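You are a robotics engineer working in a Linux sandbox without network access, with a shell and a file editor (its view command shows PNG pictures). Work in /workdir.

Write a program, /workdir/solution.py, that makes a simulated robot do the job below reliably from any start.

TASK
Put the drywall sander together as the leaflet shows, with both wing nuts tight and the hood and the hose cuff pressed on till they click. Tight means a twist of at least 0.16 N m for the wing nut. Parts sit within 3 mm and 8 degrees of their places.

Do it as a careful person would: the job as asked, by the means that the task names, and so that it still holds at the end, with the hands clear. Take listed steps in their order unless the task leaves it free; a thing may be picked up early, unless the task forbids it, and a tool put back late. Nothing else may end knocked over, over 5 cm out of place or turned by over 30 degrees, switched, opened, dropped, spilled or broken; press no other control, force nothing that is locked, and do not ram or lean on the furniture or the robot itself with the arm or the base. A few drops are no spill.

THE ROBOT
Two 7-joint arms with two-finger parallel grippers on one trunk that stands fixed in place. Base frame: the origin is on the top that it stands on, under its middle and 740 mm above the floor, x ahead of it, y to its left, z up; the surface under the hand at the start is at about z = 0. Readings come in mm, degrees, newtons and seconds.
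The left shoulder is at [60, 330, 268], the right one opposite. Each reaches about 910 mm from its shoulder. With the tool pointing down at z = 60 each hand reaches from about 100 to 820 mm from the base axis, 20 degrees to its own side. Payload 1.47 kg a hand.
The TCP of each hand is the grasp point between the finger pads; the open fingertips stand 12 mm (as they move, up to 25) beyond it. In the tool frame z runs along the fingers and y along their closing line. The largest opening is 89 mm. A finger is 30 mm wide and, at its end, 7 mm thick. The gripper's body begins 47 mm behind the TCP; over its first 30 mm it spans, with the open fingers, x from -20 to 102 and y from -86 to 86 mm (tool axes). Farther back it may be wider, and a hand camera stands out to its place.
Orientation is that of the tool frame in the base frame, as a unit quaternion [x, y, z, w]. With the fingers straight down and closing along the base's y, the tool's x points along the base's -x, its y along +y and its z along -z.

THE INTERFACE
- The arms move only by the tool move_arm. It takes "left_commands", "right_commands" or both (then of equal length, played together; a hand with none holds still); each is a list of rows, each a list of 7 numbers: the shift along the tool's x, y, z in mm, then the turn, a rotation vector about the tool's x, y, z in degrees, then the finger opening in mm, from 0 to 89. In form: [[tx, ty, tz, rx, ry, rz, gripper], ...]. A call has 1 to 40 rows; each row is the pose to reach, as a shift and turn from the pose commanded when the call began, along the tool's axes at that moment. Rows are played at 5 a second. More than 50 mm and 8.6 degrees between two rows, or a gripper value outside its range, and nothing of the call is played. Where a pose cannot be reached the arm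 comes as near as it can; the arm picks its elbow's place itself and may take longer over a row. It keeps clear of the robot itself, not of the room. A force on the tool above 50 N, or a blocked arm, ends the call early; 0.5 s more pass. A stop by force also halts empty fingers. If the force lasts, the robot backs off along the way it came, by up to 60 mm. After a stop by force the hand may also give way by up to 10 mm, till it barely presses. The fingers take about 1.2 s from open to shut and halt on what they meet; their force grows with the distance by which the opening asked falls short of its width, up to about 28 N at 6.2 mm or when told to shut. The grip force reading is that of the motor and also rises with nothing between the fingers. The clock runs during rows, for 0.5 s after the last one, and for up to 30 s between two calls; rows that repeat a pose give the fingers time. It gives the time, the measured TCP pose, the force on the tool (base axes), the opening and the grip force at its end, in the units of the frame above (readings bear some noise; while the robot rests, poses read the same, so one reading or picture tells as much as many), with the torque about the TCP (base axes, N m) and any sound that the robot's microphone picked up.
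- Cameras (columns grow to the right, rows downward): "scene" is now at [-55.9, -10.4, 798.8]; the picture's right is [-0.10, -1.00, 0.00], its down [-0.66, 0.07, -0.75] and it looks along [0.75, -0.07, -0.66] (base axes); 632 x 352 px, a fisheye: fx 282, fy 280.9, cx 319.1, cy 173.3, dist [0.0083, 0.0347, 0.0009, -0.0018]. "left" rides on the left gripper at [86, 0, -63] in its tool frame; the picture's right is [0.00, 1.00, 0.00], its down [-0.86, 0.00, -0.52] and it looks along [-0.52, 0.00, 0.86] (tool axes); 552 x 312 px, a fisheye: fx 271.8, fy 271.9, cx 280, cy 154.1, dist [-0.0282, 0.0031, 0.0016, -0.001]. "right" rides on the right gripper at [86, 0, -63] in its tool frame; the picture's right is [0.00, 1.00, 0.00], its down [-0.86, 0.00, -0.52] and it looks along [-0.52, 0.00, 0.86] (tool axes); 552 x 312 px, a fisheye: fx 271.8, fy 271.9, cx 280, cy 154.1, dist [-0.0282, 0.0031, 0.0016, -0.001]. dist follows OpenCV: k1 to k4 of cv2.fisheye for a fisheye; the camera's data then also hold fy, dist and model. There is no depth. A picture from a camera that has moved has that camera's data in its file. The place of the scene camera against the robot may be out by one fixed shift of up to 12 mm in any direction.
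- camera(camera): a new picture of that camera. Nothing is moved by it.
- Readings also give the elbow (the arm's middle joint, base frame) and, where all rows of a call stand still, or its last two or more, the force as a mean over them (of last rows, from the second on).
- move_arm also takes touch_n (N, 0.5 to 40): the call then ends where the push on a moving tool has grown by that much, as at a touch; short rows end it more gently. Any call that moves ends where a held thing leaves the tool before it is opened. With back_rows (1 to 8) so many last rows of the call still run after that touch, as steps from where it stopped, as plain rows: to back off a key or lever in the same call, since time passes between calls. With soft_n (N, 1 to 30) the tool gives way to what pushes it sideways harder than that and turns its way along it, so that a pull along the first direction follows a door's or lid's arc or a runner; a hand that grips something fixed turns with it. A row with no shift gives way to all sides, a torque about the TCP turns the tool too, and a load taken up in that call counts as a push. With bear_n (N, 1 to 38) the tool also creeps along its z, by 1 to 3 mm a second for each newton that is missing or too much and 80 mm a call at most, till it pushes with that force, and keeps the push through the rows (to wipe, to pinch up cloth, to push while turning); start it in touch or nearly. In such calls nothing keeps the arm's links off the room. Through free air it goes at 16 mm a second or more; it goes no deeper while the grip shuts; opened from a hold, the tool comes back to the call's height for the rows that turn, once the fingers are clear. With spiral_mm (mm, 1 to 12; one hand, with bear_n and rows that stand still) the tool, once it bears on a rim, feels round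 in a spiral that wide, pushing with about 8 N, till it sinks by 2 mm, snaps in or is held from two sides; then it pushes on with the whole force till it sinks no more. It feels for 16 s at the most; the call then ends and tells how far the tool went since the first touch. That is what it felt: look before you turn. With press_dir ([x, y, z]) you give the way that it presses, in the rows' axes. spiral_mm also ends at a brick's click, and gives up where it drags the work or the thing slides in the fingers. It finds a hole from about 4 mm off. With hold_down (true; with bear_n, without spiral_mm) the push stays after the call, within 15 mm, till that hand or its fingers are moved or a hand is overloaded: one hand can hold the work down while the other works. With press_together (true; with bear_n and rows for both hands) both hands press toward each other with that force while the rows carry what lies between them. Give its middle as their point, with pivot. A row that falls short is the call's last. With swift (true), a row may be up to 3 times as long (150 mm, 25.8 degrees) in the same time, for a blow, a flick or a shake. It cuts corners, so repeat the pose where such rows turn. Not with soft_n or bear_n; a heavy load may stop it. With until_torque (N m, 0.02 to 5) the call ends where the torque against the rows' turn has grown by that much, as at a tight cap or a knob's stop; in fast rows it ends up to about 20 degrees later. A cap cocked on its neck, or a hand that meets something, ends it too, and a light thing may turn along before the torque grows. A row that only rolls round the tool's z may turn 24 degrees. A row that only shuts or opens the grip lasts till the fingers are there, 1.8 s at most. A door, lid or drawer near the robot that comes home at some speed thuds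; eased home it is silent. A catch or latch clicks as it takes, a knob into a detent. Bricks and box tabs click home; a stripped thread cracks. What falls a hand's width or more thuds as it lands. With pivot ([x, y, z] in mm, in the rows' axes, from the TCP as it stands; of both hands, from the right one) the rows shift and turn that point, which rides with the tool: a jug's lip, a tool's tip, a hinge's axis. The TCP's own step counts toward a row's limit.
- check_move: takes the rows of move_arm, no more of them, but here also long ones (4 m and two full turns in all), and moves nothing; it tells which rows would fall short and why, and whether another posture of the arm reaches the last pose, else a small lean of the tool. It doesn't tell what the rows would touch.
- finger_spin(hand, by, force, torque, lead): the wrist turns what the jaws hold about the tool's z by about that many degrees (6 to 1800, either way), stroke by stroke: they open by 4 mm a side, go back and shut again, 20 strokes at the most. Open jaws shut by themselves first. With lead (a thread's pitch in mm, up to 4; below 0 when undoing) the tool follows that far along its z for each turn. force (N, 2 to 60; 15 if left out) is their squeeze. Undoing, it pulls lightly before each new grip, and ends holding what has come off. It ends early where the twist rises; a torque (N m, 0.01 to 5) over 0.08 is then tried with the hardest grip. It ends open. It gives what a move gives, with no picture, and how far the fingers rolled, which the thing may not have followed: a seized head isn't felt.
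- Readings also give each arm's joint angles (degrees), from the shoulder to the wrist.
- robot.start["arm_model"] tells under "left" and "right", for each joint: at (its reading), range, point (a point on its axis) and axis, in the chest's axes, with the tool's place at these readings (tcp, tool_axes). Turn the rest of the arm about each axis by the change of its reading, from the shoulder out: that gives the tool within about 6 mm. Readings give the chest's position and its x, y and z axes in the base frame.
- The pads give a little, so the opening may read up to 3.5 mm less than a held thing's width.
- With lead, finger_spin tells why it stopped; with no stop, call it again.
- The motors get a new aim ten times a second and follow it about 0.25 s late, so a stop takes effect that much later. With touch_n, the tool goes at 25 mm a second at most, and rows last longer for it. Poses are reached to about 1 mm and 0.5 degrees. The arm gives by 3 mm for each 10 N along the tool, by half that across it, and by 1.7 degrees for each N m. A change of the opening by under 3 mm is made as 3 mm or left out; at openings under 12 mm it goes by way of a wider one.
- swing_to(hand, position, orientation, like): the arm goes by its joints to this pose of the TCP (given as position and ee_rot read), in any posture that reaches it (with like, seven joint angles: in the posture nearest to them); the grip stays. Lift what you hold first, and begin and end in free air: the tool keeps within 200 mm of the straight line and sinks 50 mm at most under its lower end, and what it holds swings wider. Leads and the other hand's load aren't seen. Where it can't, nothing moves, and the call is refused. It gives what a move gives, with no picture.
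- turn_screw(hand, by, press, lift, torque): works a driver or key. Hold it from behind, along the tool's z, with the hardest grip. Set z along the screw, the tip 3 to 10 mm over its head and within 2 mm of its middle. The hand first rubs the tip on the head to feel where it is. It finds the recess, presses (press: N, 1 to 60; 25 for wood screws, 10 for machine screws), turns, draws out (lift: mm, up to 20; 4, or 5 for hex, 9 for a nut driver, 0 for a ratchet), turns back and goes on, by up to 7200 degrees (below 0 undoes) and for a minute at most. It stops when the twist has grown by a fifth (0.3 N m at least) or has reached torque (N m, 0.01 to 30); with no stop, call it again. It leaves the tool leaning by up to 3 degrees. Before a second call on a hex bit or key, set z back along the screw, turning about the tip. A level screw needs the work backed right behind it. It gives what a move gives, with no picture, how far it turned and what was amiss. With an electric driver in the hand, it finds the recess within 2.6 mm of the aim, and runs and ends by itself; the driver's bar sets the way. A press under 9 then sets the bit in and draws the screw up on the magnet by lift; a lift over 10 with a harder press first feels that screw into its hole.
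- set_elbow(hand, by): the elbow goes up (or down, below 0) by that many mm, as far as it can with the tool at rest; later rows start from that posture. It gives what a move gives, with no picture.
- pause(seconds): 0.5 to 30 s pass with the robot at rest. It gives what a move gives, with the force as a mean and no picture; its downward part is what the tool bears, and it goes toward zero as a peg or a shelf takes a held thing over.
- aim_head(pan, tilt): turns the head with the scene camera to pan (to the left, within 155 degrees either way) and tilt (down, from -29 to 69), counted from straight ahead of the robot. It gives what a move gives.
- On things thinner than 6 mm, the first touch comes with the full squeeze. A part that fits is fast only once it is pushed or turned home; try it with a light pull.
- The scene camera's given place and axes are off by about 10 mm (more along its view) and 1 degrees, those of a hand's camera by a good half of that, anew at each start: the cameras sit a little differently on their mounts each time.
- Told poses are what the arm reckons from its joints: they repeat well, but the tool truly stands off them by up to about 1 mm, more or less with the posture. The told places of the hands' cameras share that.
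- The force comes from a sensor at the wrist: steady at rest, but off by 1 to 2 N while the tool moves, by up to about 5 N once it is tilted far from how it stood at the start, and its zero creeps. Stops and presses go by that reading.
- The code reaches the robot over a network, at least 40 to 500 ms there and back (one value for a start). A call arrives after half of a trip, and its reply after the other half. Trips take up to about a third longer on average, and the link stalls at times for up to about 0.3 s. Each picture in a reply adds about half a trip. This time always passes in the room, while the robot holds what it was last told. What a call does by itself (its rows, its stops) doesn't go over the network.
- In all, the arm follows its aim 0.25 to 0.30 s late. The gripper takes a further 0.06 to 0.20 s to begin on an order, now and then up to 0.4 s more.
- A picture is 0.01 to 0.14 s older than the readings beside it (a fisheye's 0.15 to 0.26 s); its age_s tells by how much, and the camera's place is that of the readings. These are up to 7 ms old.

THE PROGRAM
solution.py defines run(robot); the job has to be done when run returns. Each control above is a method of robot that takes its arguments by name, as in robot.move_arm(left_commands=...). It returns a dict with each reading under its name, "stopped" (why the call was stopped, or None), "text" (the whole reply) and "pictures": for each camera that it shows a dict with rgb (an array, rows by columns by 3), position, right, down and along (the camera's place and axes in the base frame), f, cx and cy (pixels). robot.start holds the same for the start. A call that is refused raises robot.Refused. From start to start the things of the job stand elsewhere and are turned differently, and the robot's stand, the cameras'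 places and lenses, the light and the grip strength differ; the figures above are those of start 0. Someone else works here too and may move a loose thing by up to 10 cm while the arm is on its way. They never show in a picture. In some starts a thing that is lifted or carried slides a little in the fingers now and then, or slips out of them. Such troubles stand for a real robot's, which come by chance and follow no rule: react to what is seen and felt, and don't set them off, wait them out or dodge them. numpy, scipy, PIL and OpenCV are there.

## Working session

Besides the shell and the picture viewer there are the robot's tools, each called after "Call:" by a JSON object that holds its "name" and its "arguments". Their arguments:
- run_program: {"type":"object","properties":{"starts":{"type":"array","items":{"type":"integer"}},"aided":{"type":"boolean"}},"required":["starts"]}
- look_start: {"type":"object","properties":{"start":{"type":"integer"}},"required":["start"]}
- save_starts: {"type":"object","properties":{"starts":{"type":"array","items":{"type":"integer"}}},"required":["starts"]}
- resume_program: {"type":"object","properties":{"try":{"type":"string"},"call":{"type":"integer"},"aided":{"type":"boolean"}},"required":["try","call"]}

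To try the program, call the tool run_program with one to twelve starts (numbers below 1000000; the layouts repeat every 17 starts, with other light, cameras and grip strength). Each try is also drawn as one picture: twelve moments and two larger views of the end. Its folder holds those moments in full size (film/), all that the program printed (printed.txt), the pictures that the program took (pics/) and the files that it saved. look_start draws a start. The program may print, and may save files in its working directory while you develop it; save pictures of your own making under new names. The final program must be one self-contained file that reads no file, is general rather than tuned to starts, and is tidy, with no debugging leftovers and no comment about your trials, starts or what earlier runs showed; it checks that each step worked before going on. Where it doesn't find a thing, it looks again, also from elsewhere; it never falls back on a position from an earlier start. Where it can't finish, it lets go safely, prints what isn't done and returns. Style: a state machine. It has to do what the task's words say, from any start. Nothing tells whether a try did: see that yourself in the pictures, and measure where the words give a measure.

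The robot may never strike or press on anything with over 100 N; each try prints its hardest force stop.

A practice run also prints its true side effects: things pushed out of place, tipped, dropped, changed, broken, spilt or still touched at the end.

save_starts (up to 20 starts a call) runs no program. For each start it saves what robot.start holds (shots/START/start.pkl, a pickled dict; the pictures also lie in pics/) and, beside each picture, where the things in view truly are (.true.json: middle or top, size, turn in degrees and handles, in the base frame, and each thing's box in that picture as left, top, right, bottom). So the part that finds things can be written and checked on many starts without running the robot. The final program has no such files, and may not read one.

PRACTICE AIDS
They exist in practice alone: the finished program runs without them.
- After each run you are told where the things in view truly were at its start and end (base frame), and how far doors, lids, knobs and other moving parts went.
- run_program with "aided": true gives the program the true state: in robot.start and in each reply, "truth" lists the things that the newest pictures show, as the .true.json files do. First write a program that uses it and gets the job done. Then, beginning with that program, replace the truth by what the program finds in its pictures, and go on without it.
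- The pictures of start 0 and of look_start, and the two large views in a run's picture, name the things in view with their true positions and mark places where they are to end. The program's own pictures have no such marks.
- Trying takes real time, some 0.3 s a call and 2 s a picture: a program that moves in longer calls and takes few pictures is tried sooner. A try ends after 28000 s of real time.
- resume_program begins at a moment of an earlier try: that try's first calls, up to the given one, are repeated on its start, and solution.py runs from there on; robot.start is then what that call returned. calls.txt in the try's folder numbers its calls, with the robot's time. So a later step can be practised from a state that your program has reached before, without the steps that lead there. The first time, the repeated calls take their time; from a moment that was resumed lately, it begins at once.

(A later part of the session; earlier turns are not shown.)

```bash
cd /workdir && cat src/30_arms.py src/40_grasps.py
```

```text
# ---------------------------------------------------------------- the arms

PAD_HALF_WIDTH = 15.0
WIDE_OPEN = 89.0
HOVER = 45.0
SWING_HEIGHT = 170.0
PARKED = np.array([-65.0, -10, 0, 115, 0, 75, 0])
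CAMERA_ON_TOOL = pose(np.array([[0, 1, 0], [-0.857, 0, -0.515], [-0.515, 0, 0.857]]).T, (86, 0, -63))


def tip_length(opening):
    """How far the fingertips stand beyond the TCP; their links swing on an arc."""
    return np.sqrt(55.0 ** 2 - (35.5 - (WIDE_OPEN - opening) / 2) ** 2) - 30.0


def finger_solids(opening):
    tip, inner = tip_length(opening), opening / 2
    solids = []
    for side in (-1, 1):
        solids.append(box(both(PAD_HALF_WIDTH), side * np.array([inner, inner + 7]), (tip - 38, tip)))
        solids.append(box(both(10), side * np.array([inner + 7, inner + 14]), (tip - 55, tip - 11)))
        solids.append(box(both(13), side * np.array([inner + 2, inner + 24]), (tip - 70, tip - 38)))
    return solids


def finger_balls(opening):
    """The fingers as balls (x, y, z, radius) in the tool frame."""
    tip, inner = tip_length(opening), opening / 2
    balls = []
    for side in (-1, 1):
        pad = itertools.product(np.linspace(-14, 14, 8), (1, 6), (1, 5, 10, 18, 27, 36))
        balls += [(x, side * (inner + y), tip - z, 1) for x, y, z in pad]
        back = itertools.product((-6, 0, 6), (15, 24, 33, 42))
        balls += [(x, side * (inner + 10), tip - z, 4.5) for x, z in back]
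        balls += [(0, side * (inner + y), tip - z, 14) for y, z in ((10, 48), (22, 58))]
        balls += [(0, side * (56 + inner / 3), -z, 14) for z in (48, 66)]
    return np.array(balls, float)


def finger_ends(opening):
    """The corners of the fingertips, as balls of no size."""
    across = [side * (opening / 2 + out) for side in both(1) for out in (0, 7)]
    return np.array(list(itertools.product(both(PAD_HALF_WIDTH), across, [tip_length(opening)], [0])))


HAND_BALLS = np.array(
    [(0, y, -z, r) for y in (-32, 0, 32) for z, r in ((68, 24), (92, 28))]
    + [(0, y, -z, 35) for y in both(15) for z in (115, 140)]
    + [(0, 0, -z, 41) for z in (170, 200, 230, 255)]
    + [(86, y, -z, 19) for y in both(8) for z in (66, 80)]
    + [(62, 0, -92, 12), (42, 0, -104, 12)]
    + [(-38, y, -z, 22) for y in both(12) for z in (96, 112)], float)


POSTURE_SEEDS = ([(swivel, 0, 60) for swivel in (0, 50, -50, 100, -100)] + [(0, twist, 60) for twist in both(80)]
                 + [(swivel, twist, -50) for swivel in both(60) for twist in both(110)])


class Chain:
    """Kinematics of one arm, for many postures at once."""

    def __init__(self, model, chest):
        self.rest = np.array(model["at"], float)
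        self.low, self.high = np.array(model["range"], float).T
        self.points = apply(chest, model["point"])
        axes = np.array(model["axis"]) @ chest[:3, :3].T
        self.axes = axes / np.linalg.norm(axes, axis=1, keepdims=True)
        self.cross = np.array([np.cross(np.eye(3), axis) for axis in self.axes])
        turn = Rotation.from_matrix(np.array(model["tool_axes"]).T).as_matrix()
        self.tool = chest @ pose(turn, model["tcp"])
        self.shoulder = self.points[0]

    def forward(self, joints):
        """Tool poses, and a point on each joint's axis with its direction."""
        angles = np.radians(joints - self.rest)[..., None, None]
        turns = np.eye(3) + np.sin(angles) * self.cross + (1 - np.cos(angles)) * (self.cross @ self.cross)
        steps = np.tile(np.eye(4), (len(joints), 7, 1, 1))
        steps[..., :3, :3] = turns
        steps[..., :3, 3] = self.points - (turns @ self.points[..., None])[..., 0]
        for i in range(1, 7):
            steps[:, i] = steps[:, i - 1] @ steps[:, i]
        points = (steps[..., :3, :3] @ self.points[..., None])[..., 0] + steps[..., :3, 3]
        axes = (steps[..., :3, :3] @ self.axes[..., None])[..., 0]
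        return steps[:, 6] @ self.tool, points, axes

    def jacobian(self, tool, points, axes):
        lever = (tool[:, None, :3, 3] - points) / 1000
        return np.concatenate([np.cross(axes, lever), axes], -1).transpose(0, 2, 1)

    def step(self, joints, goals, damping=1e-6):
        """The least change of the joints towards the goals, as the arm itself makes it."""
        tool, points, axes = self.forward(joints)
        turn = Rotation.from_matrix(goals[..., :3, :3] @ tool[:, :3, :3].transpose(0, 2, 1))
        error = np.hstack([(goals[..., :3, 3] - tool[:, :3, 3]) / 1000, turn.as_rotvec()])
        J = self.jacobian(tool, points, axes)
        weights = np.linalg.solve(J @ J.transpose(0, 2, 1) + damping * np.eye(6), error[..., None])
        change = np.degrees(J.transpose(0, 2, 1) @ weights)[..., 0]
        change *= 25 / np.maximum(np.abs(change).max(1, keepdims=True), 25)
        return joints + change, np.linalg.norm(error, axis=1)

    def follow(self, joints, path):
        """Postures along a tool path (steps x starts x 7), NaN from where it is lost."""
        postures, lost = [], np.zeros(len(joints), bool)
        for goal in path:
            before = joints
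            for _ in range(4):
                joints, error = self.step(joints, goal)
            lost |= (error > 1e-3) | (np.abs(joints - before).max(1) > 24)
            postures.append(np.where(lost[:, None], np.nan, joints))
        return np.array(postures)

    def solve(self, goals):
        """Several postures for each tool pose (goals x tries x 7), NaN where none was found."""
        signs = np.sign(self.forward(np.array([[0, 0, 0, 180.0, 0, 0, 0]]))[2][0, :, 2])
        seeds = []
        for goal in goals:
            bearing = heading(goal[:3, 3] - 240 * goal[:3, 2] - self.shoulder)
            seeds += [[signs[0] * (bearing - swivel), -10, signs[2] * swivel, 130, twist, wrist, 0]
                      for swivel, twist, wrist in POSTURE_SEEDS]
        joints = np.array(seeds, float)
        goals = np.repeat(goals, len(joints) // len(goals), 0)
        left = self.forward(joints)[0][:, :3, :3].transpose(0, 2, 1) @ goals[:, :3, :3]
        roll = np.arctan2(left[:, 1, 0] - left[:, 0, 1], left[:, 0, 0] + left[:, 1, 1])
        joints[:, 6] = np.degrees(roll) * np.sign(self.axes[6] @ self.tool[:3, 2])
        for damping in np.geomspace(1e-2, 1e-5, 24):
            joints, error = self.step(joints, goals, damping)
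            joints[:, 6] = wrap(joints[:, 6])
            joints[:, :6] = np.clip(joints[:, :6], self.low[:6] + 9, self.high[:6] - 9)
        joints[error > 1e-3] = np.nan
        return joints.reshape(-1, len(POSTURE_SEEDS), 7)

    def balls(self, points, axes):
        """Upper arm and forearm as balls (postures x balls x 4)."""
        shoulder, top, elbow, wrist = points[:, 1], points[:, 2], points[:, 3], points[:, 4]
        bend = wrist + axes[:, 4] * np.sum((elbow - wrist) * axes[:, 4], -1, keepdims=True)
        beside = -np.sign(self.shoulder[1]) * axes
        balls = [(shoulder + t * (top - shoulder) + out * beside[:, 1], r)
                 for t, out, r in ((0, 20, 80), (0.3, 25, 72), (0.6, 0, 55), (0.85, 0, 55))]
        balls += [(elbow + out * beside[:, 3], 58) for out in both(35)]
        balls += [(bend + t * (wrist - bend) + out * beside[:, 3], r)
                  for t, out, r in ((0.15, -25, 64), (0.35, 0, 50), (0.55, 0, 48))]
        balls += [(bend + t * (wrist - bend) + out * beside[:, 5], r)
                  for t, out, r in ((0.76, -25, 54), (1, -35, 50), (1, 30, 50))]
        return np.stack([np.c_[centre, np.full(len(centre), r)] for centre, r in balls], 1)


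def ball_gap(a, b):
    """Least distance between two sets of balls, for each posture."""
    apart = np.linalg.norm(a[:, :, None, :3] - b[:, None, :, :3], axis=-1)
    return (apart - a[:, :, None, 3] - b[:, None, :, 3]).min((1, 2))


def placed_balls(poses, balls):
    centres = apply(np.asarray(poses), balls[:, :3])
    return np.concatenate([centres, np.broadcast_to(balls[:, 3:], centres.shape[:-1] + (1,))], -1)


class Arm:
    """One arm: its readings, its moves, and the planning of its ways."""

    def __init__(self, cell, name):
        self.cell, self.name = cell, name
        start = cell.reading
        chest = pose(np.array(start["chest axes"]).T, start["chest position"])
        self.chain = Chain(start["arm_model"][name], chest)
        self.commanded = self.tool
        self.opening = WIDE_OPEN if self.width > WIDE_OPEN - 2 else self.width
        self.mount = np.eye(4)
        self.calibrated = False
        self.load = None
        self.side = np.sign(self.chain.shoulder[1])

    def read(self, key):
        return np.array(self.cell.reading[f"{self.name}_{key}"], float)

    @property
    def tool(self):
        return pose(Rotation.from_quat(self.read("ee_rot")).as_matrix(), self.read("position"))

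    @property
    def width(self):
        return float(self.read("grip_width"))

    @property
    def joints(self):
        return self.read("joint angles")

    @property
    def other(self):
        return next(arm for arm in self.cell.arms if arm is not self)

    def rows(self, path):
        """Tool poses as rows, their turn vectors running on past a half turn."""
        back, rows, turn = inverse(self.commanded), [], np.zeros(3)
        for step in (back @ goal for goal in path):
            short = turn_vector(step)
            long = short - 360 * short / max(np.linalg.norm(short), 1e-9)
            turn = min(short, long, key=lambda way: np.linalg.norm(way - turn))
            rows.append([*map(float, step[:3, 3]), *map(float, turn), float(self.opening)])
        return rows

    def play(self, path, **options):
        """Plays tool poses as rows, in as few calls as will do; tells why it stopped, if it did."""
        path = list(path)
        while path:
            rows = list(itertools.takewhile(lambda row: np.linalg.norm(row[3:6]) < 200, self.rows(path[:40])))
            reply = self.cell.call("move_arm", **{f"{self.name}_commands": rows}, **options)
            goal, path = path[len(rows) - 1], path[len(rows):]
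            distance, angle = gap(goal, self.tool)
            if reply["stopped"] or distance > 2.5 or angle > 1.5 or "bear_n" in options:
                self.commanded = self.tool
            else:
                drift = inverse(goal) @ self.tool
                self.commanded = goal @ shift(*0.3 * drift[:3, 3]) @ spin(*0.3 * turn_vector(drift))
            if reply["stopped"]:
                return reply["stopped"]
        return None

    def move(self, goal, step=40.0, rest=0, **options):
        return self.play(tool_line(self.commanded, goal, step=step) + [goal] * rest, **options)

    def grip(self, opening):
        self.opening = float(np.clip(opening, 0, WIDE_OPEN))
        self.play([self.commanded])
        return self.width

    def body(self, joints):
        """The whole arm as balls."""
        tool, points, axes = self.chain.forward(joints[None])
        fingers = np.array([(0, y, -10, 36) for y in both(28)], float)
        hand = placed_balls(tool, np.vstack([HAND_BALLS, fingers]))
        return np.concatenate([self.chain.balls(points, axes), hand], 1)

    def ease(self, postures, shared=True, agile=True):
        """How much room each posture has, to limits, to the robot and to the room; above 0 will do.

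        shared: the other arm counts where it stands, not where it parks.
        """
        shape = postures.shape[:-1]
        postures = postures.reshape(-1, 7)
        ease = np.full(len(postures), -1e3)
        found = ~np.isnan(postures[:, 0])
        if found.any():
            joints = postures[found]
            tool, points, axes = self.chain.forward(joints)
            links, hand = self.chain.balls(points, axes), placed_balls(tool, HAND_BALLS)
            outer = np.concatenate([links[:, -3:], hand], 1)
            margins = [np.minimum(joints - self.chain.low, self.chain.high - joints).min(1) - 4,
                       ball_gap(outer, links[:, :4]) - 5,
                       self.cell.room.clearance(links[:, 2:]) - 12]
            if agile:
                agility = np.linalg.svd(self.chain.jacobian(tool, points, axes), compute_uv=False)[:, -1]
                margins.append((agility - 0.035) * 500)
            neighbour = self.other.body(self.other.joints if shared else PARKED)
            margins.append(ball_gap(np.concatenate([links, hand], 1), neighbour) - 15)
            ease[found] = np.min(margins, 0)
        return ease.reshape(shape)

    def comfort(self, postures, shared=True):
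        """Above 0 for a posture that will do: 1 where it is roomy and plain, less where cramped or twisted."""
        ease = self.ease(postures, shared)
        twist = np.nan_to_num(np.abs(postures[..., [2, 4]]).sum(-1))
        return np.clip(ease / 25, 0, 1) / (1 + (twist / 150) ** 2)

    def reaches(self, goals, shared=False):
        """The comfort of the best posture for each tool pose."""
        return self.comfort(self.chain.solve(np.array(goals)), shared).max(1) if len(goals) else np.zeros(0)

    def room_for_hand(self, tools, opening=None):
        """Clearance of the hand and what it holds at each of these poses."""
        balls = [HAND_BALLS, finger_balls(self.opening if opening is None else opening)[::3]]
        if self.load:
            balls.append(placed_balls(self.load.in_hand, self.load.part.shape.balls))
        return self.cell.room.clearance(placed_balls(tools, np.vstack(balls)))

    def routes(self, goal):
        """Tool paths to the goal, the shorter ones first."""
        start = self.commanded
        for height, extra in itertools.product((0, 150, 230), (0, -360, 360)):
            rise, fall = raised(start, height), raised(goal, height)
            across = tool_line(rise, fall, extra)
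            if len(across) <= 40:
                yield ((tool_line(start, rise) if height > start[2, 3] else []) + across
                       + (tool_line(fall, goal) if height > goal[2, 3] else []))

    def postures(self, goal, then=(), shared=True):
        """Postures at a pose from which the poses `then` can follow, with their comfort, the best first."""
        postures = self.chain.solve(goal[None])[0]
        postures = postures[self.ease(postures, shared) > 0]
        if not len(postures):
            return []
        comfort = self.comfort(self.chain.follow(postures, [goal] + polyline(goal, then)), shared).min(0)
        return [(postures[i], comfort[i]) for i in np.argsort(-comfort) if comfort[i] > 0]

    def can_descend(self, goal):
        postures = self.postures(shift(z=HOVER) @ goal, [goal], shared=False)
        return bool(postures) and postures[0][1] > 0.08

    def allowance(self, ends):
        """The room for the hand and the ease to ask of a way, which cannot be more than its ends have."""
        return min(20.0, self.room_for_hand(ends).min() - 3), min(0.0, self.ease(self.joints[None])[0] - 3)

    def travel(self, goal, then=(), rest=0):
        """Goes to a pose in free air, in a posture from which the poses `then` can follow."""
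        onward = polyline(goal, then)
< truncated lines 306-363 >
..."""Follows a path in joint space, in hops short enough for the robot to take them straight."""
        for start, end in zip(corners, corners[1:]):
            postures = np.linspace(start, end, 25)
            tools, done = self.chain.forward(postures)[0], 0
            while done < 24:
                for reach in range(24, done, -1):
                    points = tools[done:reach + 1, :3, 3]
                    astray = np.linalg.norm(points - np.linspace(points[0], points[-1], len(points)), axis=1).max()
                    if astray < 140 and points[:, 2].min() > points[[0, -1], 2].min() - 30:
                        break
                last = reach == 24 and np.array_equal(end, corners[-1])
                if not self.swing_to(goal if last else tools[reach], postures[reach]):
                    return False
                done = reach
        return True

    def swing_to(self, goal, joints):
        try:
            reply = self.cell.call(
                "swing_to", hand=self.name, position=goal[:3, 3].tolist(), like=joints.tolist(),
                orientation=Rotation.from_matrix(goal[:3, :3]).as_quat().tolist())
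        except self.cell.robot.Refused as refusal:
            self.cell.note(refusal)
            return False
        self.commanded = self.tool
        if reply["stopped"]:
            raise Setback(f"the {self.name} arm was stopped: {reply['stopped']}")
        return np.abs(self.joints - joints).max() < 12

    def travel_to_any(self, goals, rest=0):
        """Goes to the first of these poses that can be reached, and returns it."""
        goals = [T for T, room in zip(goals, self.room_for_hand(goals)) if room > 12]
        tries = 0
        for goal, comfort in zip(goals, self.reaches(goals, shared=True)):
            if comfort > 0.15 and tries < 4:
                try:
                    self.travel(goal, rest=rest)
                    return goal
                except Setback as setback:
                    if self.load and not self.load.held():
                        raise
                    self.cell.note(setback)
                    tries += 1
        raise Setback(f"the {self.name} arm reaches none of the poses asked")

    def park(self):
        """Turns the arm away to its own side."""
        posture = np.r_[PARKED[:6], np.clip(self.joints[6], -160, 160)]
        if np.abs(self.joints - posture).max() > 12:
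            corners = self.joint_path(posture, *self.allowance([self.commanded]))
            if corners is None or not self.swing(corners, self.chain.forward(posture[None])[0][0]):
                raise Setback(f"the {self.name} arm finds no way aside")


# ---------------------------------------------------------------- grasps

MOST_LEAN = 56.0


def pinch(*contacts, closing):
    return np.array(contacts, float), np.array(closing, float)


def all_round(radius, z):
    return [pinch(*apply(spin(z=a), [(-radius, 0, z), (radius, 0, z)]), closing=spin(z=a)[:3, 0])
            for a in range(0, 180, 15)]


def wing_tips(up):
    """The level pinch across a nut's wing tips, given the way that is up in the nut's frame."""
    roll = np.clip(wrap(heading(up), 180), -25, 25) if abs(up[2]) < 0.7 else 0
    edge = -1.5 * np.sign(roll)
    return pinch((-edge, -19, 16), (edge, 19, 16), closing=spin(z=roll)[:3, 1])


class Handling:
    """How a shape may be taken: to fit it (from above, so deep), to turn it, and how far aslant it may be let go."""

    def __init__(self, fitting, depths, turning, slant):
        self.fitting, self.depths, self.turning, self.slant = fitting, depths, turning, slant


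HANDLING = {
    BAR: Handling([pinch((-13, 0, 10), (13, 0, 10), closing=(1, 0, 0))], (7.5, 6, 4.5, 3),
                  [pinch((-13, y, z), (13, y, z), closing=(1, 0, 0)) for y in (0, -25, 25) for z in (1, 9)]
                  + [pinch((x, y, 0), (x, y, 10), closing=(0, 0, 1)) for x in both(9) for y in (0, -25, 25)], 50),
    NUT: Handling([wing_tips(UP)], (10, 8),
                  [pinch((0, 0, 0), (0, -11, 21), (0, 11, 21), closing=(0, 0, 1)),
                   pinch((-7.5, 0, 10), (7.5, 0, 10), closing=(1, 0, 0))], 24),
    GRID: Handling([pinch((0, -4, 21), (0, 4, 21), closing=(0, 1, 0))], (14, 12),
                   [pinch((x, -4, 18), (x, 4, 18), closing=(0, 1, 0)) for x in (0, -15, 15)]
                   + [pinch((x, -23, z), (x, 23, z), closing=(0, 1, 0)) for x in (0, -40, 40) for z in (1, 5)], 40),
    HOOD: Handling([pinch((-5, -14, 70), (-5, 14, 70), closing=(0, 1, 0))], (12,),
                   [pinch((x, -14, 70), (x, 14, 70), closing=(0, 1, 0)) for x in (-10, -35)]
                   + [pinch((44, 0, z), (76, 0, z), closing=(1, 0, 0)) for z in (46, 54, 62)], 22),
    RING: Handling(all_round(21.5, 18), (13, 10, 7),
                   all_round(21.5, 13) + all_round(21.5, 5), 40),
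    CUFF: Handling(all_round(18, 48), (12,), all_round(18, 46) + all_round(20, 14), 18),
}


class Grasp:
    """An arm's hold on a part: the tool's pose in the part's frame, the width, and the opening before."""

    def __init__(self, arm, tool, width, opening):
        self.arm, self.tool, self.width, self.opening = arm, tool, width, opening


def hand_balls(tools, opening):
    return placed_balls(tools, np.vstack([finger_balls(opening), HAND_BALLS]))


def lean_angles(directions):
    """How far each direction is from straight up."""
    return np.degrees(np.arccos(np.clip(directions[..., 2], -1, 1)))


class Planner:
    """Chooses how a part is taken and where it goes."""

    def __init__(self, cell):
        self.room, self.arms = cell.room, cell.arms

    def options(self, place, pinch, approaches, offsets, strain):
        """Grasps by one pinch that an arm reaches, as (merit, margin, arm's number, tool pose) arrays."""
        contacts, closing = pinch
        span = contacts @ closing
        tip = tip_length(np.ptp(span))
        middle = contacts.mean(0) + closing * ((span.min() + span.max()) / 2 - span.mean())
        first = -UP if abs(closing[2]) < 0.5 else np.array([1.0, 0, 0])
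        turns = Rotation.from_rotvec(np.outer(approaches, closing), degrees=True).as_matrix()
        frames = np.concatenate([turns @ np.array([np.cross(y, first), y, first]).T for y in (closing, -closing)])
        lean, later = lean_angles(-frames[:, :, 2] @ place[:3, :3].T), strain(-frames[:, :, 2])
        keep = np.maximum(lean, later) <= MOST_LEAN
        cost = 0.004 * (lean ** 2 + later ** 2)[keep] + 8 * abs(place[2, :3] @ closing)
        frames = frames[keep]
        steps = np.array([(across, 0, tip - depth) for across, depth in offsets])
        tools = np.tile(np.eye(4), (len(frames), len(steps), 1, 1))
        tools[..., :3, :3] = frames[:, None]
        tools[..., :3, 3] = middle - steps @ frames.transpose(0, 2, 1)
        sunk = np.maximum(0.3 - self.room.headroom(placed_balls(place @ tools, finger_ends(np.ptp(span)))), 0)
        tools[..., :3, 3] += sunk[..., None] * place[2, :3]
        touch = (contacts - tools[..., None, :3, 3]) @ tools[..., :3, :3]
        margin = np.minimum(PAD_HALF_WIDTH - np.abs(touch[..., 0]), tip - touch[..., 2]).min(-1)
        comfort = np.array([arm.reaches(place @ tools[:, 0]) for arm in self.arms]).T
        merit = (1.2 * np.minimum(margin, 7) + 0.4 * margin - cost[:, None])[..., None] + 4 * comfort[:, None]
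        attitude, offset, arm = np.nonzero(((margin > 1.4) & (sunk < 2))[..., None] & (comfort > 0.1)[:, None])
        return merit[attitude, offset, arm], arm, tools[attitude, offset]

    def grasps(self, part, place, pinches, approaches, offsets, strain=lambda hands: np.zeros(len(hands))):
        """The grasps for which there is room, the best first; strain tells the hand's lean at setting down."""
        body = Thing(part.shape, place)
        waiting = []
        for pinch_ in pinches:
            if abs(place[2, :3] @ pinch_[1]) < 0.45:
                width = float(np.ptp(pinch_[0] @ pinch_[1]))
                merit, arms, tools = self.options(place, pinch_, approaches, offsets, strain)
                waiting += zip(merit, arms, tools, itertools.repeat(width))
        waiting.sort(key=lambda item: -item[0])
        ready = []
        while waiting or ready:
            if waiting and (not ready or ready[-1][0] < waiting[0][0] + 6):
                batch, waiting = waiting[:200], waiting[200:]
                for width in {item[3] for item in batch}:
                    merit, arms, tools, _ = zip(*[item for item in batch if item[3] == width])
                    room, opening = self.room_to_close(part, body, place @ np.array(tools), width)
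                    ready += [(merit[i] + 1.5 * min(room[i], 4), Grasp(self.arms[arms[i]], tools[i], width, opening[i]))
                              for i in np.flatnonzero(room > 0.8)]
                ready.sort(key=lambda item: item[0])
            else:
                grasp = ready.pop()[1]
                tool = place @ grasp.tool
                if self.free_above(part, body, tool, grasp.opening) and grasp.arm.can_descend(tool):
                    yield grasp

    def room_to_close(self, part, body, tools, width):
        """The room for fingers that close on a part, and the opening that gives the most."""
        shut = hand_balls(tools, width)
        room = np.where(self.room.headroom(shut) > 0.2, self.room.elbowroom(shut, [part]), -1)
        openings = np.minimum(width + np.array([16, 11, 7]), WIDE_OPEN)
        rooms = np.full((len(openings), len(tools)), -1.0)
        for row, opening in zip(rooms, openings):
            todo = (room > 0.8) & (rooms.max(0) < 4)
            balls = hand_balls(tools[todo], opening)
            row[todo] = np.minimum(self.room.elbowroom(balls, [part]), body.distance(balls))
        return np.minimum(room, rooms.max(0)), openings[rooms.argmax(0)]

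    def free_above(self, part, body, tool, opening):
        balls = hand_balls([shift(z=z) @ tool for z in (3, 7, 12, 20, 30, HOVER)], opening)
        return min(self.room.elbowroom(balls, [part]).min(), body.distance(balls).min()) > 0.8

    def fitting(self, part, place, seats):
        """A grasp with which the part can go straight to one of its seats, and those seats."""
        handling = HANDLING[part.shape]
        if lean_angles(place[:3, 2]) > 25:
            return None
        offsets = itertools.product((0,), handling.depths)
        for grasp in itertools.islice(self.grasps(part, place, handling.fitting, [0], list(offsets)), 40):
            usable = self.usable_seats(part, grasp, seats)
            if usable:
                return grasp, usable
        return None

    def usable_seats(self, part, grasp, seats):
        """The seats at which the arm has room with this grasp, the most comfortable first."""
        sweep = [spin(z=-angle) for angle in range(0, 181, 30)] if part.shape is NUT else [spin()]
        tools = np.array([seat @ turn @ grasp.tool for seat in seats for turn in sweep])
        room = self.room.elbowroom(hand_balls(tools, grasp.width + 6), [part]).reshape(len(seats), -1).min(1)
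        body = self.room.elbowroom(placed_balls(tools, HAND_BALLS), [part]).reshape(len(seats), -1).min(1)
        comfort = grasp.arm.reaches(tools).reshape(len(seats), -1).min(1) * (room > -1) * np.clip(body / 25, 0, 1)
        return [seats[i] for i in np.argsort(-comfort) if comfort[i] > 0.2]

    def spots(self, part):
        """Places on the boards, the roomiest first."""
        cells = [(x, y, BOARD_FLOOR) for x in range(-75, 76, 25) for y in range(-75, 76, 25)]
        points = np.vstack([apply(board.place, cells) for board in self.room.all(BOARD)])
        room = self.room.elbowroom(np.c_[points + 3 * UP, np.full(len(points), 35)][:, None], [part])
        merit = room - 0.04 * np.linalg.norm(points - part.middle, axis=1)
        chosen = []
        for point in points[np.argsort(-merit)]:
            if all(np.linalg.norm(point - other) > 45 for other in chosen):
                chosen.append(point)
        return chosen[:16]

    def put_downs(self, part, grasp, up, spots):
        """Poses for the part on a free spot, with its direction `up` upwards, the best first."""
        attitude = spin(*-lean_of(up))
        flat = part.shape.resting(attitude, (0, 0), 0) @ grasp.tool
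        balls = hand_balls([flat], grasp.width)[0]
        if (balls[:, 2] - balls[:, 3]).min() < -1:
            return []
        places = np.array([part.shape.resting(spin(z=yaw) @ attitude, spot, spot[2])
                           for spot in spots for yaw in range(0, 360, 20)])
        tools = places @ grasp.tool
        around = self.room.elbowroom(placed_balls(places, part.shape.balls), [part])
        hand = self.room.elbowroom(hand_balls(tools, grasp.width + 16), [part])
        merit = np.minimum(around, 35) / 35 + np.minimum(hand, 20) / 20 - np.repeat(np.arange(len(spots)), 18) / 30
        roomy = np.flatnonzero((around > 10) & (hand > 5))
        comfort = grasp.arm.reaches(tools[roomy])
        best = [roomy[i] for i in np.argsort(-merit[roomy] - comfort) if comfort[i] > 0.25][:14]
        return [places[i] for i in best if grasp.arm.can_descend(tools[i])]

    def staging(self, part, seats):
        """A grasp and put-downs that bring a part nearer to being fitted: upright, else laid over, else moved."""
        handling, spots = HANDLING[part.shape], self.spots(part)
        offsets = list(itertools.product(range(-12, 13, 2), np.arange(2, 13, 1.5)))
        now = part.place[2, :3]
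        pinches = handling.turning + ([wing_tips(now)] if part.shape is NUT else [])
        for slant in (handling.slant, 100, None):
            if slant == 100 and lean_angles(now) < 135:
                continue

            def strain(hands):
                if slant is None:
                    return np.degrees(np.arccos(np.clip(hands @ now, -1, 1)))
                return np.maximum(lean_angles(hands) - slant, 0)

            tried = 0
            for grasp in self.grasps(part, part.place, pinches, np.arange(0, 360, 7.5), offsets, strain):
                hand = -grasp.tool[:3, 2]
                tilt = slant and np.clip(lean_angles(hand) - 30, 0, slant)
                up = now if slant is None else spin(*lean_of(hand) * tilt / max(lean_angles(hand), 1))[:3, 2]
                places = self.put_downs(part, grasp, up, spots)
                tried += 1 if places else 0.1
                if slant == handling.slant:
                    places = list(itertools.islice(
                        (P for P in places[:12] if self.fitting(part, settled(part.shape, P), seats)), 3))
                if places:
                    return grasp, places[:6]
                if tried > 6:
                    break
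        return None


def settled(shape, place):
    """Where a part that is let go a little aslant comes to stand."""
    foot = apply(place, shape.corners)[:, 2].min()
    return shape.resting(pose((spin(*-lean_of(place[:3, 2])) @ place)[:3, :3]), apply(place, shape.middle), foot)
```

```bash
cd /workdir && cat dev/xlib.py dev/build.py dev/x9.py dev/mock.py dev/t1.py
```

```text
import pickle,time,os
np.set_printoptions(precision=2,suppress=True,linewidth=200)
NAMES={'sander plate':PLATE,'clamp bar':BAR,'wing nut':NUT,'dust grid':GRID,'sander hood':HOOD,'suction ring':RING,'hose cuff':CUFF,'sander hood board':BOARD,'sander parts board':BOARD}
class Cell:
    def __init__(s,robot):
        s.robot=robot; s.reading=dict({'arm_model':MODEL},**robot.start)
        s.arms=[Arm(s,'left'),Arm(s,'right')]; s.room=Room([a.chain.shoulder for a in s.arms]); s.n=0; s.dice=np.random.default_rng(0); s.pics=[]; s.truth=TRUTH
        for t in s.truth:
            if t['name'] in NAMES and 'yaw' in t:
                sh=NAMES[t['name']]; s.room.things.append(Thing(sh,shift(*t['centre'])@spin(z=t['yaw'])@shift(*-sh.middle)))
                if sh is BOARD: s.room.things[-1].place[2,3]=0; s.room.things.append(Thing(RIM,s.room.things[-1].place))
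                if t['tilt']>20: s.room.things[-1].place=sh.resting(spin(z=t['yaw'])@(spin(x=t['tilt']) if sh is HOOD else spin(y=t['tilt'])@spin(z=17*(sh is NUT))),t['centre'],6 if t['centre'][2]>12 else 0)
            if t['name']=='sander leaflet': s.room.things.append(Thing(LEAFLET,shift(*t['centre'][:2])@spin(z=t['yaw']+90)@shift(-96)@spin(y=27)))
    def call(s,name,**k):
        s.reading=getattr(s.robot,name)(**k); s.n+=1
        extra={a:b for a,b in s.reading.items() if 'sound' in a and b}
        if extra or (s.reading['stopped'] and 'as much as was asked' not in s.reading['stopped']): print('   ',name,s.reading['time_s'],s.reading['stopped'],extra)
        return s.reading
    def note(s,t): print('note',t)
    def shot(s,a,tag=''):
        o=s.robot.camera(camera=a.name); s.truth=o.get('truth',[])
        s.pics.append(dict(o['pictures'][a.name],tool=a.tool,tag=tag,arm=a.name,width=a.width,mount=a.mount))
        return Picture(o['pictures'][a.name],a)
    def tell(s,name):
        for t in s.truth:
            if t['name']==name: print('   truth',name,t.get('centre'),t.get('yaw'),t.get('tilt'))
    def save(s): pickle.dump(dict(pics=s.pics),open('data.pkl','wb'))
def view(at,yaw,el,d):
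    T=tool_pose((0,0,0),yaw,59-el); C=T@CAMERA_ON_TOOL
    return shift(*(np.array(at)-C[:3,2]*d-C[:3,3]))@T
def near(a,yaws):
    now=tool_angles(a.commanded)[1]; return sorted(yaws,key=lambda y:abs(wrap(y-now)))
def look(c,a,goals,tag=''):
    a.travel_to_any(goals,rest=1); return c.shot(a,tag)
def calibrate(c,a):
    P=c.room.all(PLATE)[0]; b=heading(P.middle-a.chain.shoulder); pics=[]
    for dy in (-130,130): pics.append(look(c,a,[view(P.middle+[-60,dy,0],yaw,90,330) for yaw in (0,15,-15,30,-30)],'survey'))
    for dy,el,d in ((60,80,230),(130,60,170),(230,70,200),(300,55,170)):
        try: pics.append(look(c,a,[view(P.middle,b+dy+e,el,d+k) for k in (0,50) for e in (0,15,-15,30,-30)],'plate'))
        except Setback as e: print(e)
    for _ in range(2):
        place,a.mount,rms=fit_holes(pics,P.place,True); a.calibrated=True
    print(a.name,'mount',a.mount[:3,3],turn_vector(a.mount),'rms',rms,'plate',place[:3,3],heading(place[:3,0]))
    return place
def state(a,tag):
    print(tag,'t',a.cell.reading['time_s'],'p',a.tool[:3,3],'yaw %.1f'%tool_angles(a.tool)[1],'w',a.width,'F',a.read('contact_force'),'T',np.round(a.read('ft_torque'),3).tolist())
def grasp_pose(point,closing,approach,width,across=0,depth=8):
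    y=np.array(closing,float); z=np.array(approach,float); x=np.cross(y,z)
    return pose(np.array([x,y,z]).T,np.array(point)-across*x-(tip_length(width)-depth)*z)
def pick(c,a,goals,opening,back=50):
    a.grip(opening)
    T=goals[np.argmax(a.reaches(goals))]
    a.travel(shift(z=back)@T,then=[T]); a.move(T,step=12,rest=1); state(a,'at')
    a.grip(0); state(a,'shut'); a.move(shift(z=back)@T,step=12,rest=1); state(a,'lifted'); return T
def find(c,a,shape,at,ground):
    pp=[look(c,a,[view(at,yaw,el,170+k+60*(shape is HOOD)) for k in (0,60) for el in (88,75,65) for yaw in near(a,range(0,360,30))],shape.name)]
    y0=tool_angles(a.commanded)[1]
    pp.append(look(c,a,[view(at,y0+dy,el,170+k+60*(shape is HOOD)) for k in (0,60) for el in (75,60) for dy in (60,-60,90,-90,30,-30,0)],shape.name))
    looks=[(p,p.open_view()) for p in pp]
    H=search(shape,at,25,ground,looks); r=max([refine(shape,h[1],looks,[20,20,.3,*(np.abs(h[1][2,:3])*15+.5)]) for h in H[:3]],key=lambda r:r.match)
    print('found',shape.name,apply(r.place,shape.middle),'axis',r.place[:3,2],'up',r.place[2,:3],'match',r.match); c.tell(shape.name); return shift(z=ground-apply(r.place,shape.corners)[:,2].min())@r.place

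def run(robot):
    c=Cell(Spy(robot)); L,R=c.arms
    try: go(c,L,R)
    finally: c.save()
def last(c): print('   >>',c.reading['text'].split('head pan, tilt')[1].split('\n',1)[-1])
def drop(c,shape,x):
    t=min(c.room.all(shape),key=lambda n:abs(n.middle[0]-x)); c.room.things.remove(t); return t

def seats(shape,plate,k=1):
    if shape is BAR: return [plate@shift(120*k,0,14)@spin(z=a) for a in (0,180)]
    if shape is NUT: return [plate@shift(120*k,0,24)@spin(z=a) for a in range(0,360,20)]
    if shape in (GRID,HOOD): return [plate@shift(0,0,14)@spin(z=a) for a in (0,180)]
    return [plate@shift(60*k,0,41 if shape is RING else 61)@spin(z=a) for a in range(0,360,15)]
def take(c,part,g):
    a=g.arm; a.other.park(); a.grip(g.opening); T=part.place@g.tool
    print(a.name,'takes',part.shape.name,'lean',lean_angles(-T[:3,2]).round(),'opening',g.opening)
    a.travel(shift(z=HOVER)@T,then=[T]); a.move(shift(z=8)@T,step=15,rest=1); floor=c.room.headroom(placed_balls([T],finger_ends(g.width)))[0]<1; a.move(shift(z=-4*floor)@T,step=2,touch_n=2.5); print('planned',T[:3,3],floor); state(a,'at')
    a.grip(0); state(a,'shut'); part.place=None; a.move(shift(z=HOVER)@T,step=12,rest=1); state(a,'lifted'); c.shot(a,'in hand'); c.tell(TN[part.shape])
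def put(c,part,g,P):
    a=g.arm; goal=P@g.tool; print('put lean',lean_angles(-goal[:3,2]).round(),'part tilt',lean_angles(P[:3,2]).round())
    a.travel(shift(z=HOVER)@goal,then=[goal],rest=1); c.shot(a,'turned'); c.tell(TN[part.shape])
    a.move(shift(z=7)@goal,step=15,rest=1); a.move(shift(z=-4)@goal,step=2,touch_n=2.5); state(a,'set down'); print('goal',goal[:3,3])
    a.grip(g.width+16); c.shot(a,'set'); c.tell(TN[part.shape]); a.move(shift(z=70)@a.commanded); part.place=settled(part.shape,P)
TN={v:k for k,v in NAMES.items()}

class Spy:
    def __init__(s,r): s.r=r; s.Refused=r.Refused; s.start=r.start
    def __getattr__(s,n):
        f=getattr(s.r,n)
        if n!='check_move': return f
        def g(**k):
            o=f(**k)
            if 'fall short' in o['text']: print('   check',o['text'][:600], np.round(list(k.values())[0][-1]))
            return o
        return g

def tr(c,name,near):
    ts=[t for t in c.truth if t['name']==name]
    if ts:
        t=min(ts,key=lambda t:np.linalg.norm(np.array(t['centre'][:2])-near[:2])); print('   truth',name,t['centre'],t['yaw'],t['tilt'],{k:v for k,v in t.items() if k not in('name','box','size','centre','yaw','tilt','foot_top_z')} or ''); return t
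def last(c): print('   >>',[l for l in c.reading['text'].split('\n') if not l.startswith(('left_','right_','time','chest','head'))])
import sys,glob,pickle,json
sys.path.insert(0,'/workdir/dev')
from mock import truth
src=''.join(open(f).read() for f in sorted(glob.glob('/workdir/src/*.py')))
i=int(sys.argv[2]); st=pickle.load(open(f'/workdir/shots/{i}/start.pkl','rb'))
import numpy as np
hdr='\nfalse=False\nMODEL='+json.dumps(st['arm_model'],default=lambda a:np.asarray(a).tolist())+'\nTRUTH='+repr([{k:t[k] for k in('name','centre','yaw','tilt')} for t in truth(i)])+'\n'
open('/workdir/solution.py','w').write(src+hdr+open('/workdir/dev/xlib.py').read()+open(sys.argv[1]).read())
print(st['arm_model']['right']['range'])
def go(c,L,R):
    R.mount=shift(3.77,0.73,-9.45)@spin(-0.03,-0.5,0.04); R.calibrated=True
    drop(c,BAR,405); drop(c,NUT,269); drop(c,GRID,0); pl=Planner(c); P=c.room.all(PLATE)[0]; P.place=shift(423,157)@spin(z=-81); pl.arms=[R]
    c.room.things+=[Thing(BAR,P.place@shift(120,0,14)),Thing(NUT,P.place@shift(120,0,24))]
    H=c.room.all(HOOD)[0]; H.place=P.place@shift(z=14)@spin(z=180)
    L.move(shift(z=50)@L.commanded); L.park(); H.place=find(c,R,HOOD,H.middle,14); tr(c,'sander hood',H.middle)
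    for shape in (RING,CUFF):
        part=c.room.all(shape)[0]; st0=[H.place@shift(60,0,27 if shape is RING else 47)@spin(z=a) for a in range(0,360,15)]
        for _ in range(3):
            part.place=find(c,R,shape,part.middle,6)
            f=pl.fitting(part,part.place,st0)
            if f: break
            g,Ps=pl.staging(part,st0); take(c,part,g); put(c,part,g,Ps[0])
        g,st=f; take(c,part,g); seat=st[0]; goal=seat@g.tool; up=60 if shape is RING else 40
        R.travel(shift(z=up+15)@goal,then=[goal]); R.move(shift(z=up)@goal,rest=2); c.shot(R,'over'); state(R,'over'); tr(c,TN[shape],P.middle); print('goal',goal[:3,3])
        R.move(shift(z=-5)@goal,step=2,touch_n=6); state(R,'touch'); last(c); c.shot(R,'touch'); tr(c,TN[shape],P.middle)
        if R.tool[2,3]>goal[2,3]+12: return
        R.grip(g.width+10); R.move(shift(z=80)@R.commanded,rest=1); c.shot(R,'left'); tr(c,TN[shape],P.middle); tr(c,'sander plate',P.middle); part.place=seat
    R.grip(20); T=goal.copy(); T[2,3]=seat[2,3]+60+tip_length(20)
    R.move(shift(z=25)@T,rest=1); R.move(shift(z=-5)@T,step=2,touch_n=3); state(R,'top')
    for f in (10,20,30,40):
        R.move(shift(z=-30)@R.commanded,step=1,touch_n=f); state(R,f'press {f}'); last(c); print({k:v for k,v in c.reading.items() if 'hear' in k}); c.shot(R,'press'); tr(c,'hose cuff',P.middle)
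    R.move(shift(z=50)@R.commanded,rest=1); c.shot(R,'left'); tr(c,'hose cuff',P.middle); print(list(c.reading))
import pickle,json,numpy as np,sys,copy
from scipy.spatial.transform import Rotation
def truth(i):
    out={}
    for c in('scene','left','right'):
        for t in json.load(open(f'/workdir/shots/{i}/pics/000_{c}.true.json'))['things']:
            if 'yaw' in t: out[(t['name'],tuple(t['centre']))]=t
    return list(out.values())
class Mock:
    class Refused(Exception): pass
    def __init__(s,S,i):
        s.S=S; s.start=pickle.load(open(f'/workdir/shots/{i}/start.pkl','rb')); s.start['truth']=truth(i); s.r=dict(s.start); s.rows=0
        s.ch={h:S.Chain(s.start['arm_model'][h],S.shift(0,0,268)) for h in('left','right')}
        for h in s.ch: s.set(h,np.array(s.start[h+'_joint angles']))
    def set(s,h,q):
        T=s.ch[h].forward(q[None])[0][0]; s.r=dict(s.r,stopped=None)
        s.r[h+'_joint angles']=list(q); s.r[h+'_position']=list(T[:3,3]); s.r[h+'_ee_rot']=list(Rotation.from_matrix(T[:3,:3]).as_quat())
    def move_arm(s,**k):
        S=s.S
        for h in s.ch:
            rows=k.get(h+'_commands')
            if rows:
                assert len(rows)<=40
                q=np.array(s.r[h+'_joint angles']); T=s.ch[h].forward(q[None])[0][0]
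                path=[T@S.shift(*r[:3])@S.spin(*r[3:6]) for r in rows]
                for A,B in zip([T]+path,path):
                    d,a=S.gap(A,B); assert d<=50 and a<=24,(d,a)
                Q=s.ch[h].follow(q[None],path); s.rows+=len(rows)+3
                assert not np.isnan(Q).any()
                s.set(h,Q[-1,0]); s.r[h+'_grip_width']=rows[-1][6]
        return s.r
    def swing_to(s,hand,position,orientation,like): s.set(hand,np.array(like)); return s.r
    def check_move(s,**k): return {'text':'every row is in reach'}
    def camera(s,camera): return dict(s.r,pictures={camera:{}})
if __name__=='__main__':
    sys.path.insert(0,'/workdir'); import solution as S,os
    os.chdir('/tmp')
    for i in map(int,sys.argv[1:]):
        m=Mock(S,i); print('==',i); S.run(m); print(m.rows/5,'s')
import sys; sys.path.insert(0,'/workdir'); sys.path.insert(0,'/workdir/dev')
import solution as S
from solution import *
from mock import Mock,truth
for i in eval(sys.argv[1]):
    S.TRUTH=truth(i); m=Mock(S,i); del_=None; S.MODEL=m.start['arm_model']; c=Cell(m); L,R=c.arms; pl=Planner(c); plate=c.room.all(PLATE)[0].place
    print('== start',i)
    for shape in (BAR,NUT,GRID,HOOD,RING,CUFF):
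        for k,part in zip((1,-1),c.room.all(shape)):
            st=seats(shape,plate,k); line=f'{shape.name:12s} {part.middle.round()} '
            for step in range(4):
                t0=time.time(); f=pl.fitting(part,part.place,st)
                if f: line+=f'fit {f[0].arm.name[0]} o{f[0].opening-f[0].width:.0f} n{len(f[1])} ({time.time()-t0:.1f}s)'; break
                f=pl.staging(part,st)
                if not f: line+='FAIL'; break
                g,P=f[0],f[1][0]; tilt=lean_angles(P[:3,2])
                line+=f"{g.arm.name[0]} w{g.width:.0f} o{g.opening-g.width:.0f} lean {lean_angles(-(part.place@g.tool)[:3,2]):.0f}>{lean_angles(-(P@g.tool)[:3,2]):.0f} tilt {tilt:.0f} at {P[:2,3].round()} ({time.time()-t0:.1f}s) | "
                part.place=settled(shape,P) if tilt<=HANDLING[shape].slant+.1 else P
            print(line); part.place=None
```

```bash
cd /workdir && sed -n 300,366p src/30_arms.py; cat runs/036_start0/printed.txt | tail -40; ls runs; cat dev/x7.py dev/x8.py
```

```text
        """The room for the hand and the ease to ask of a way, which cannot be more than its ends have."""
        return min(20.0, self.room_for_hand(ends).min() - 3), min(0.0, self.ease(self.joints[None])[0] - 3)

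    def travel(self, goal, then=(), rest=0):
        """Goes to a pose in free air, in a posture from which the poses `then` can follow."""
        onward = polyline(goal, then)
        postures = self.postures(goal, then)
        needed, slack = self.allowance([self.commanded, goal])
        refusals = 0
        for path in self.routes(goal):
            if refusals < 2 and self.room_for_hand(path).min() > needed:
                along = self.chain.follow(self.joints[None], path + onward)[:, 0]
                comfort = self.comfort(along[len(path) - 1:]).min()
                if self.ease(along).min() > slack and comfort > (0.5 * postures[0][1] if postures else 0):
                    if self.allows(path + onward):
                        return self.finish(path, rest)
                    refusals += 1
        for height in (SWING_HEIGHT, 0):
            rise, fall = (raised(T, height) for T in (self.commanded, goal))
            ends = self.postures(fall, [goal, *then])
            climb = tool_line(self.commanded, rise)
            if ends and self.ease(self.chain.follow(self.joints[None], climb)).min() > slack:
                self.finish(climb, 0)
                for posture, _ in ends[:3]:
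                    corners = self.joint_path(posture, needed, slack)
                    descent = tool_line(fall, goal)
                    if corners is not None and self.swing(corners, fall) and self.allows(descent + onward):
                        return self.finish(descent, rest)
        raise Setback(f"no clear way for the {self.name} arm")

    def finish(self, path, rest):
        stopped = self.play(path + path[-1:] * rest)
        if stopped or gap(self.tool, path[-1])[0] > 6:
            raise Setback(f"the {self.name} arm did not arrive: {stopped or 'it fell short'}")

    def allows(self, path):
        """Asks the robot whether the arm can follow this path from where it stands."""
        picks = np.unique(np.linspace(0, len(path) - 1, 40).round().astype(int))
        reply = self.cell.robot.check_move(**{f"{self.name}_commands": self.rows([path[i] for i in picks])})
        return "fall short" not in reply["text"]

    def joint_path(self, end, needed, slack):
        """Corners of a clear path in joint space, found by trying ever wider detours."""
        start = self.joints
        parts = np.linspace(0, 1, 14)[1:, None]
        for spread in (0, 8, 15, 25, 35, 45, 60, 60, 80):
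            count = 40 if spread else 1
            noise = spread * self.cell.dice.normal(size=(count, 3, 7))
            noise[..., 1] -= spread
            ways = np.tile(np.linspace(start, end, 4), (count, 1, 1))
            ways[:, 1:3] += 0.7 * noise[:, :1] + 0.5 * noise[:, 1:] + 0.2 * np.array([1, -1])[:, None] * (start - end)
            ways = np.clip(ways, np.minimum(self.chain.low + 8, start), np.maximum(self.chain.high - 8, start))
            postures = (ways[:, :-1, None] + parts * np.diff(ways, axis=1)[:, :, None]).reshape(count, -1, 7)
            clear = self.ease(postures, agile=False).min(1) > slack
            for way in sorted(ways[clear], key=lambda way: np.abs(np.diff(way, axis=0)).sum())[:8]:
                fine = np.vstack([np.linspace(a, b, 30) for a, b in zip(way, way[1:])])
                tools = self.chain.forward(fine)[0]
                away = np.linalg.norm(tools[:, None, :3, 3] - tools[[0, -1], :3, 3], axis=-1).min(1)
                if np.all(self.room_for_hand(tools) > np.minimum(needed + 0.3 * away, 35)):
                    return way if spread else way[[0, -1]]
        return None

    def swing(self, corners, goal):
        """Follows a path in joint space, in hops short enough for the robot to take them straight."""
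        for start, end in zip(corners, corners[1:]):
            postures = np.linspace(start, end, 25)
            tools, done = self.chain.forward(postures)[0], 0
over t 601.7 p [412.8 216.  130.4] yaw -81.1 w 42.7 F [ 0.1 -0.5  0.6] T [0.08, 0.03, -0.01]
   truth suction ring [413.0, 217.0, 111.0] 8.0 0 
goal [413.18 216.6   69.72]
touch t 609.3 p [413.3 216.5  70.7] yaw -81.1 w 42.7 F [ 0.3 -1.3  1.6] T [0.07, 0.08, 0.01]
   >> ["right joints allow a turn about the tool's z of: [230.0, -160.0]", "stopped in row 33 (right hand): the force on the tool changed by as much as was asked; the commanded pose now lies on the row's line, as far along as the tool got"]
   truth suction ring [413.0, 217.0, 51.0] 8.0 0 
   truth suction ring [413.0, 217.0, 51.0] 8.0 0 
   truth sander plate [423.0, 157.0, 17.0] -81.0 0 
found hose cuff [ 280.16 -259.89   25.76] axis [-0.95  0.31 -0.07] up [-1.   -0.   -0.07] match 0.9120879120879121
   truth hose cuff [281.0, -261.0, 26.0] 77.0 94
right takes hose cuff lean 37.0 opening 56.0
planned [ 292.68 -260.42   40.44] True
at t 633.5 p [ 292.6 -259.8   40.2] yaw 165.3 w 55.9 F [ 0.1 -0.4  1.3] T [0.15, 0.02, 0.04]
shut t 635.6 p [ 292.5 -259.7   40.3] yaw 165.3 w 40.1 F [ 0.2 -0.7  0.9] T [0.12, 0.0, 0.04]
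lifted t 637.2 p [ 292.8 -260.8   84.9] yaw 165.5 w 40.1 F [ 0.  -0.9  0.3] T [0.13, -0.02, 0.06]
   truth hose cuff [282.0, -261.0, 70.0] 77.0 94
put lean 42.0 part tilt 18.0
note it found no way there; nothing moved
note it found no way there; nothing moved
note it found no way there; nothing moved
note it found no way there; nothing moved
note it found no way there; nothing moved
note it found no way there; nothing moved
Traceback (most recent call last):
  File "solution.py", line 1291, in run
    try: go(c,L,R)
         ~~^^^^^^^
  File "solution.py", line 1342, in go
    g,Ps=pl.staging(part,st0); take(c,part,g); put(c,part,g,Ps[0])
                                               ~~~^^^^^^^^^^^^^^^^
  File "solution.py", line 1309, in put
    a.travel(shift(z=HOVER)@goal,then=[goal],rest=1); c.shot(a,'turned'); c.tell(TN[part.shape])
    ~~~~~~~~^^^^^^^^^^^^^^^^^^^^^^^^^^^^^^^^^^^^^^^^
  File "solution.py", line 908, in travel
    raise Setback(f"no clear way for the {self.name} arm")
<run_path>.Setback: no clear way for the right arm
002_start3
003_start0
004_start0
005_start0
006_start16
007_start16
008_start0
008_start16
009_start12
009_start14
009_start2
009_start3
009_start7
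009_start8
010_start0
011_start0
012_start0
013_start0
014_start0
015_start0
016_start0
017_start0
018_start0
019_start0
020_start0
021_start0
022_start0
023_start0
024_start0
025_start0
026_start0
027_start0
028_start0
029_start0
030_start0
031_start0
032_start0
033_start0
034_start0
035_start0
036_start0
def go(c,L,R):
    R.mount=shift(3.77,0.73,-9.45)@spin(-0.03,-0.5,0.04); R.calibrated=True; R.opening=0
    at=np.array([437,35]); T0=tool_pose(R.tool[:3,3],tool_angles(R.tool)[1]); print(T0[:3,3])
    def rep(tag): state(R,tag); last(c)
    def lev(z): return shift(z=z-T0[2,3])@T0
    R.move(shift(z=-10)@T0,step=1.5,touch_n=8); R.commanded=lev(R.tool[2,3]); z=R.tool[2,3]; state(R,'down')
    for k in range(16):
        T=lev(R.commanded[2,3])
        st=R.play([T@spin(z=a) for a in np.arange(1,25)*7.5],bear_n=6,until_torque=0.1); state(R,f'turn {k}')
        if not st: R.commanded=lev(R.tool[2,3])@spin(z=180)
        if k<2: R.play([R.commanded]*3); state(R,'  still')
        if k%4==3 or st: c.shot(R,'t'); tr(c,'wing nut',at); tr(c,'sander plate',at)
        if st:
            for j in range(14):
                T=R.commanded
                R.play([T@spin(z=a) for a in (2,4,4,4)],bear_n=15); state(R,'  more')
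                if j%3==0: c.shot(R,'t'); tr(c,'wing nut',at); tr(c,'sander plate',at)
                if abs(R.read('ft_torque')[2])>0.8: break
            break
        z-=0.5; T=lev(z+2.5)
        R.opening=48; R.play([T@spin(z=180)]*3+[T@spin(z=a) for a in np.linspace(180,0,9)[1:]]); R.grip(0)
        if k<3: state(R,'  shut')
    R.grip(20); R.move(shift(z=40)@R.commanded,rest=1); c.shot(R,'t'); tr(c,'wing nut',at); tr(c,'sander plate',at)
def plate_by(c,a,P):
    pics=[look(c,a,[view(P.middle,y+e,el,220) for e in (0,15,-15,30,-30,60,-60)],'plate') for y,el in ((0,88),(-60*a.side,70))]
    P.place=fit_holes(pics,P.place)[0]; print('plate',P.place[:3,3],heading(P.place[:3,0])); tr(c,'sander plate',P.middle)
def go(c,L,R):
    R.mount=shift(3.77,0.73,-9.45)@spin(-0.03,-0.5,0.04); R.calibrated=True; R.opening=20
    drop(c,BAR,405); drop(c,NUT,269); pl=Planner(c); P=c.room.all(PLATE)[0]; P.place=shift(423,157)@spin(z=-81)
    c.room.things+=[Thing(BAR,P.place@shift(120,0,14)),Thing(NUT,P.place@shift(120,0,24))]
    L.mount=shift(-2.52,0.37,3.31)@spin(-0.14,-0.52,0.34); L.calibrated=True; P.place=shift(423.06,157.36)@spin(z=-81.32); pl.arms=[L]
    for shape in (GRID,HOOD):
        part=c.room.all(shape)[0]; part.place=shift(300.37,473.83,6)@spin(z=-91.6) if shape is GRID else find(c,L,shape,part.middle,6)
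        g,st=pl.fitting(part,part.place,seats(shape,P.place)); take(c,part,g); seat=st[0]; goal=seat@g.tool; print('seat yaw',heading(seat[:3,0]))
        L.travel(shift(z=45)@goal,then=[goal]); L.move(shift(z=14)@goal,rest=2); c.shot(L,'over'); state(L,'over'); tr(c,TN[shape],P.middle); print('goal',goal[:3,3])
        L.move(shift(z=-5)@goal,step=2,touch_n=4); state(L,'touch'); c.shot(L,'touch'); tr(c,TN[shape],P.middle)
        if shape is HOOD:
            for f in (8,15,25,38):
                L.play([L.commanded]*8,bear_n=f); state(L,f'bear {f}'); last(c); c.shot(L,'bear'); tr(c,TN[shape],P.middle)
            z=L.tool[2,3]; L.move(shift(z=16)@L.commanded,step=2,rest=2); state(L,'pull'); c.shot(L,'pull'); tr(c,TN[shape],P.middle); tr(c,'sander plate',P.middle)
            L.move(shift(z=-12)@L.commanded,step=2,touch_n=6)
        L.grip(g.width+16); L.move(shift(z=60)@L.commanded,rest=1); c.shot(L,'left'); tr(c,TN[shape],P.middle); tr(c,'sander plate',P.middle); part.place=seat
```

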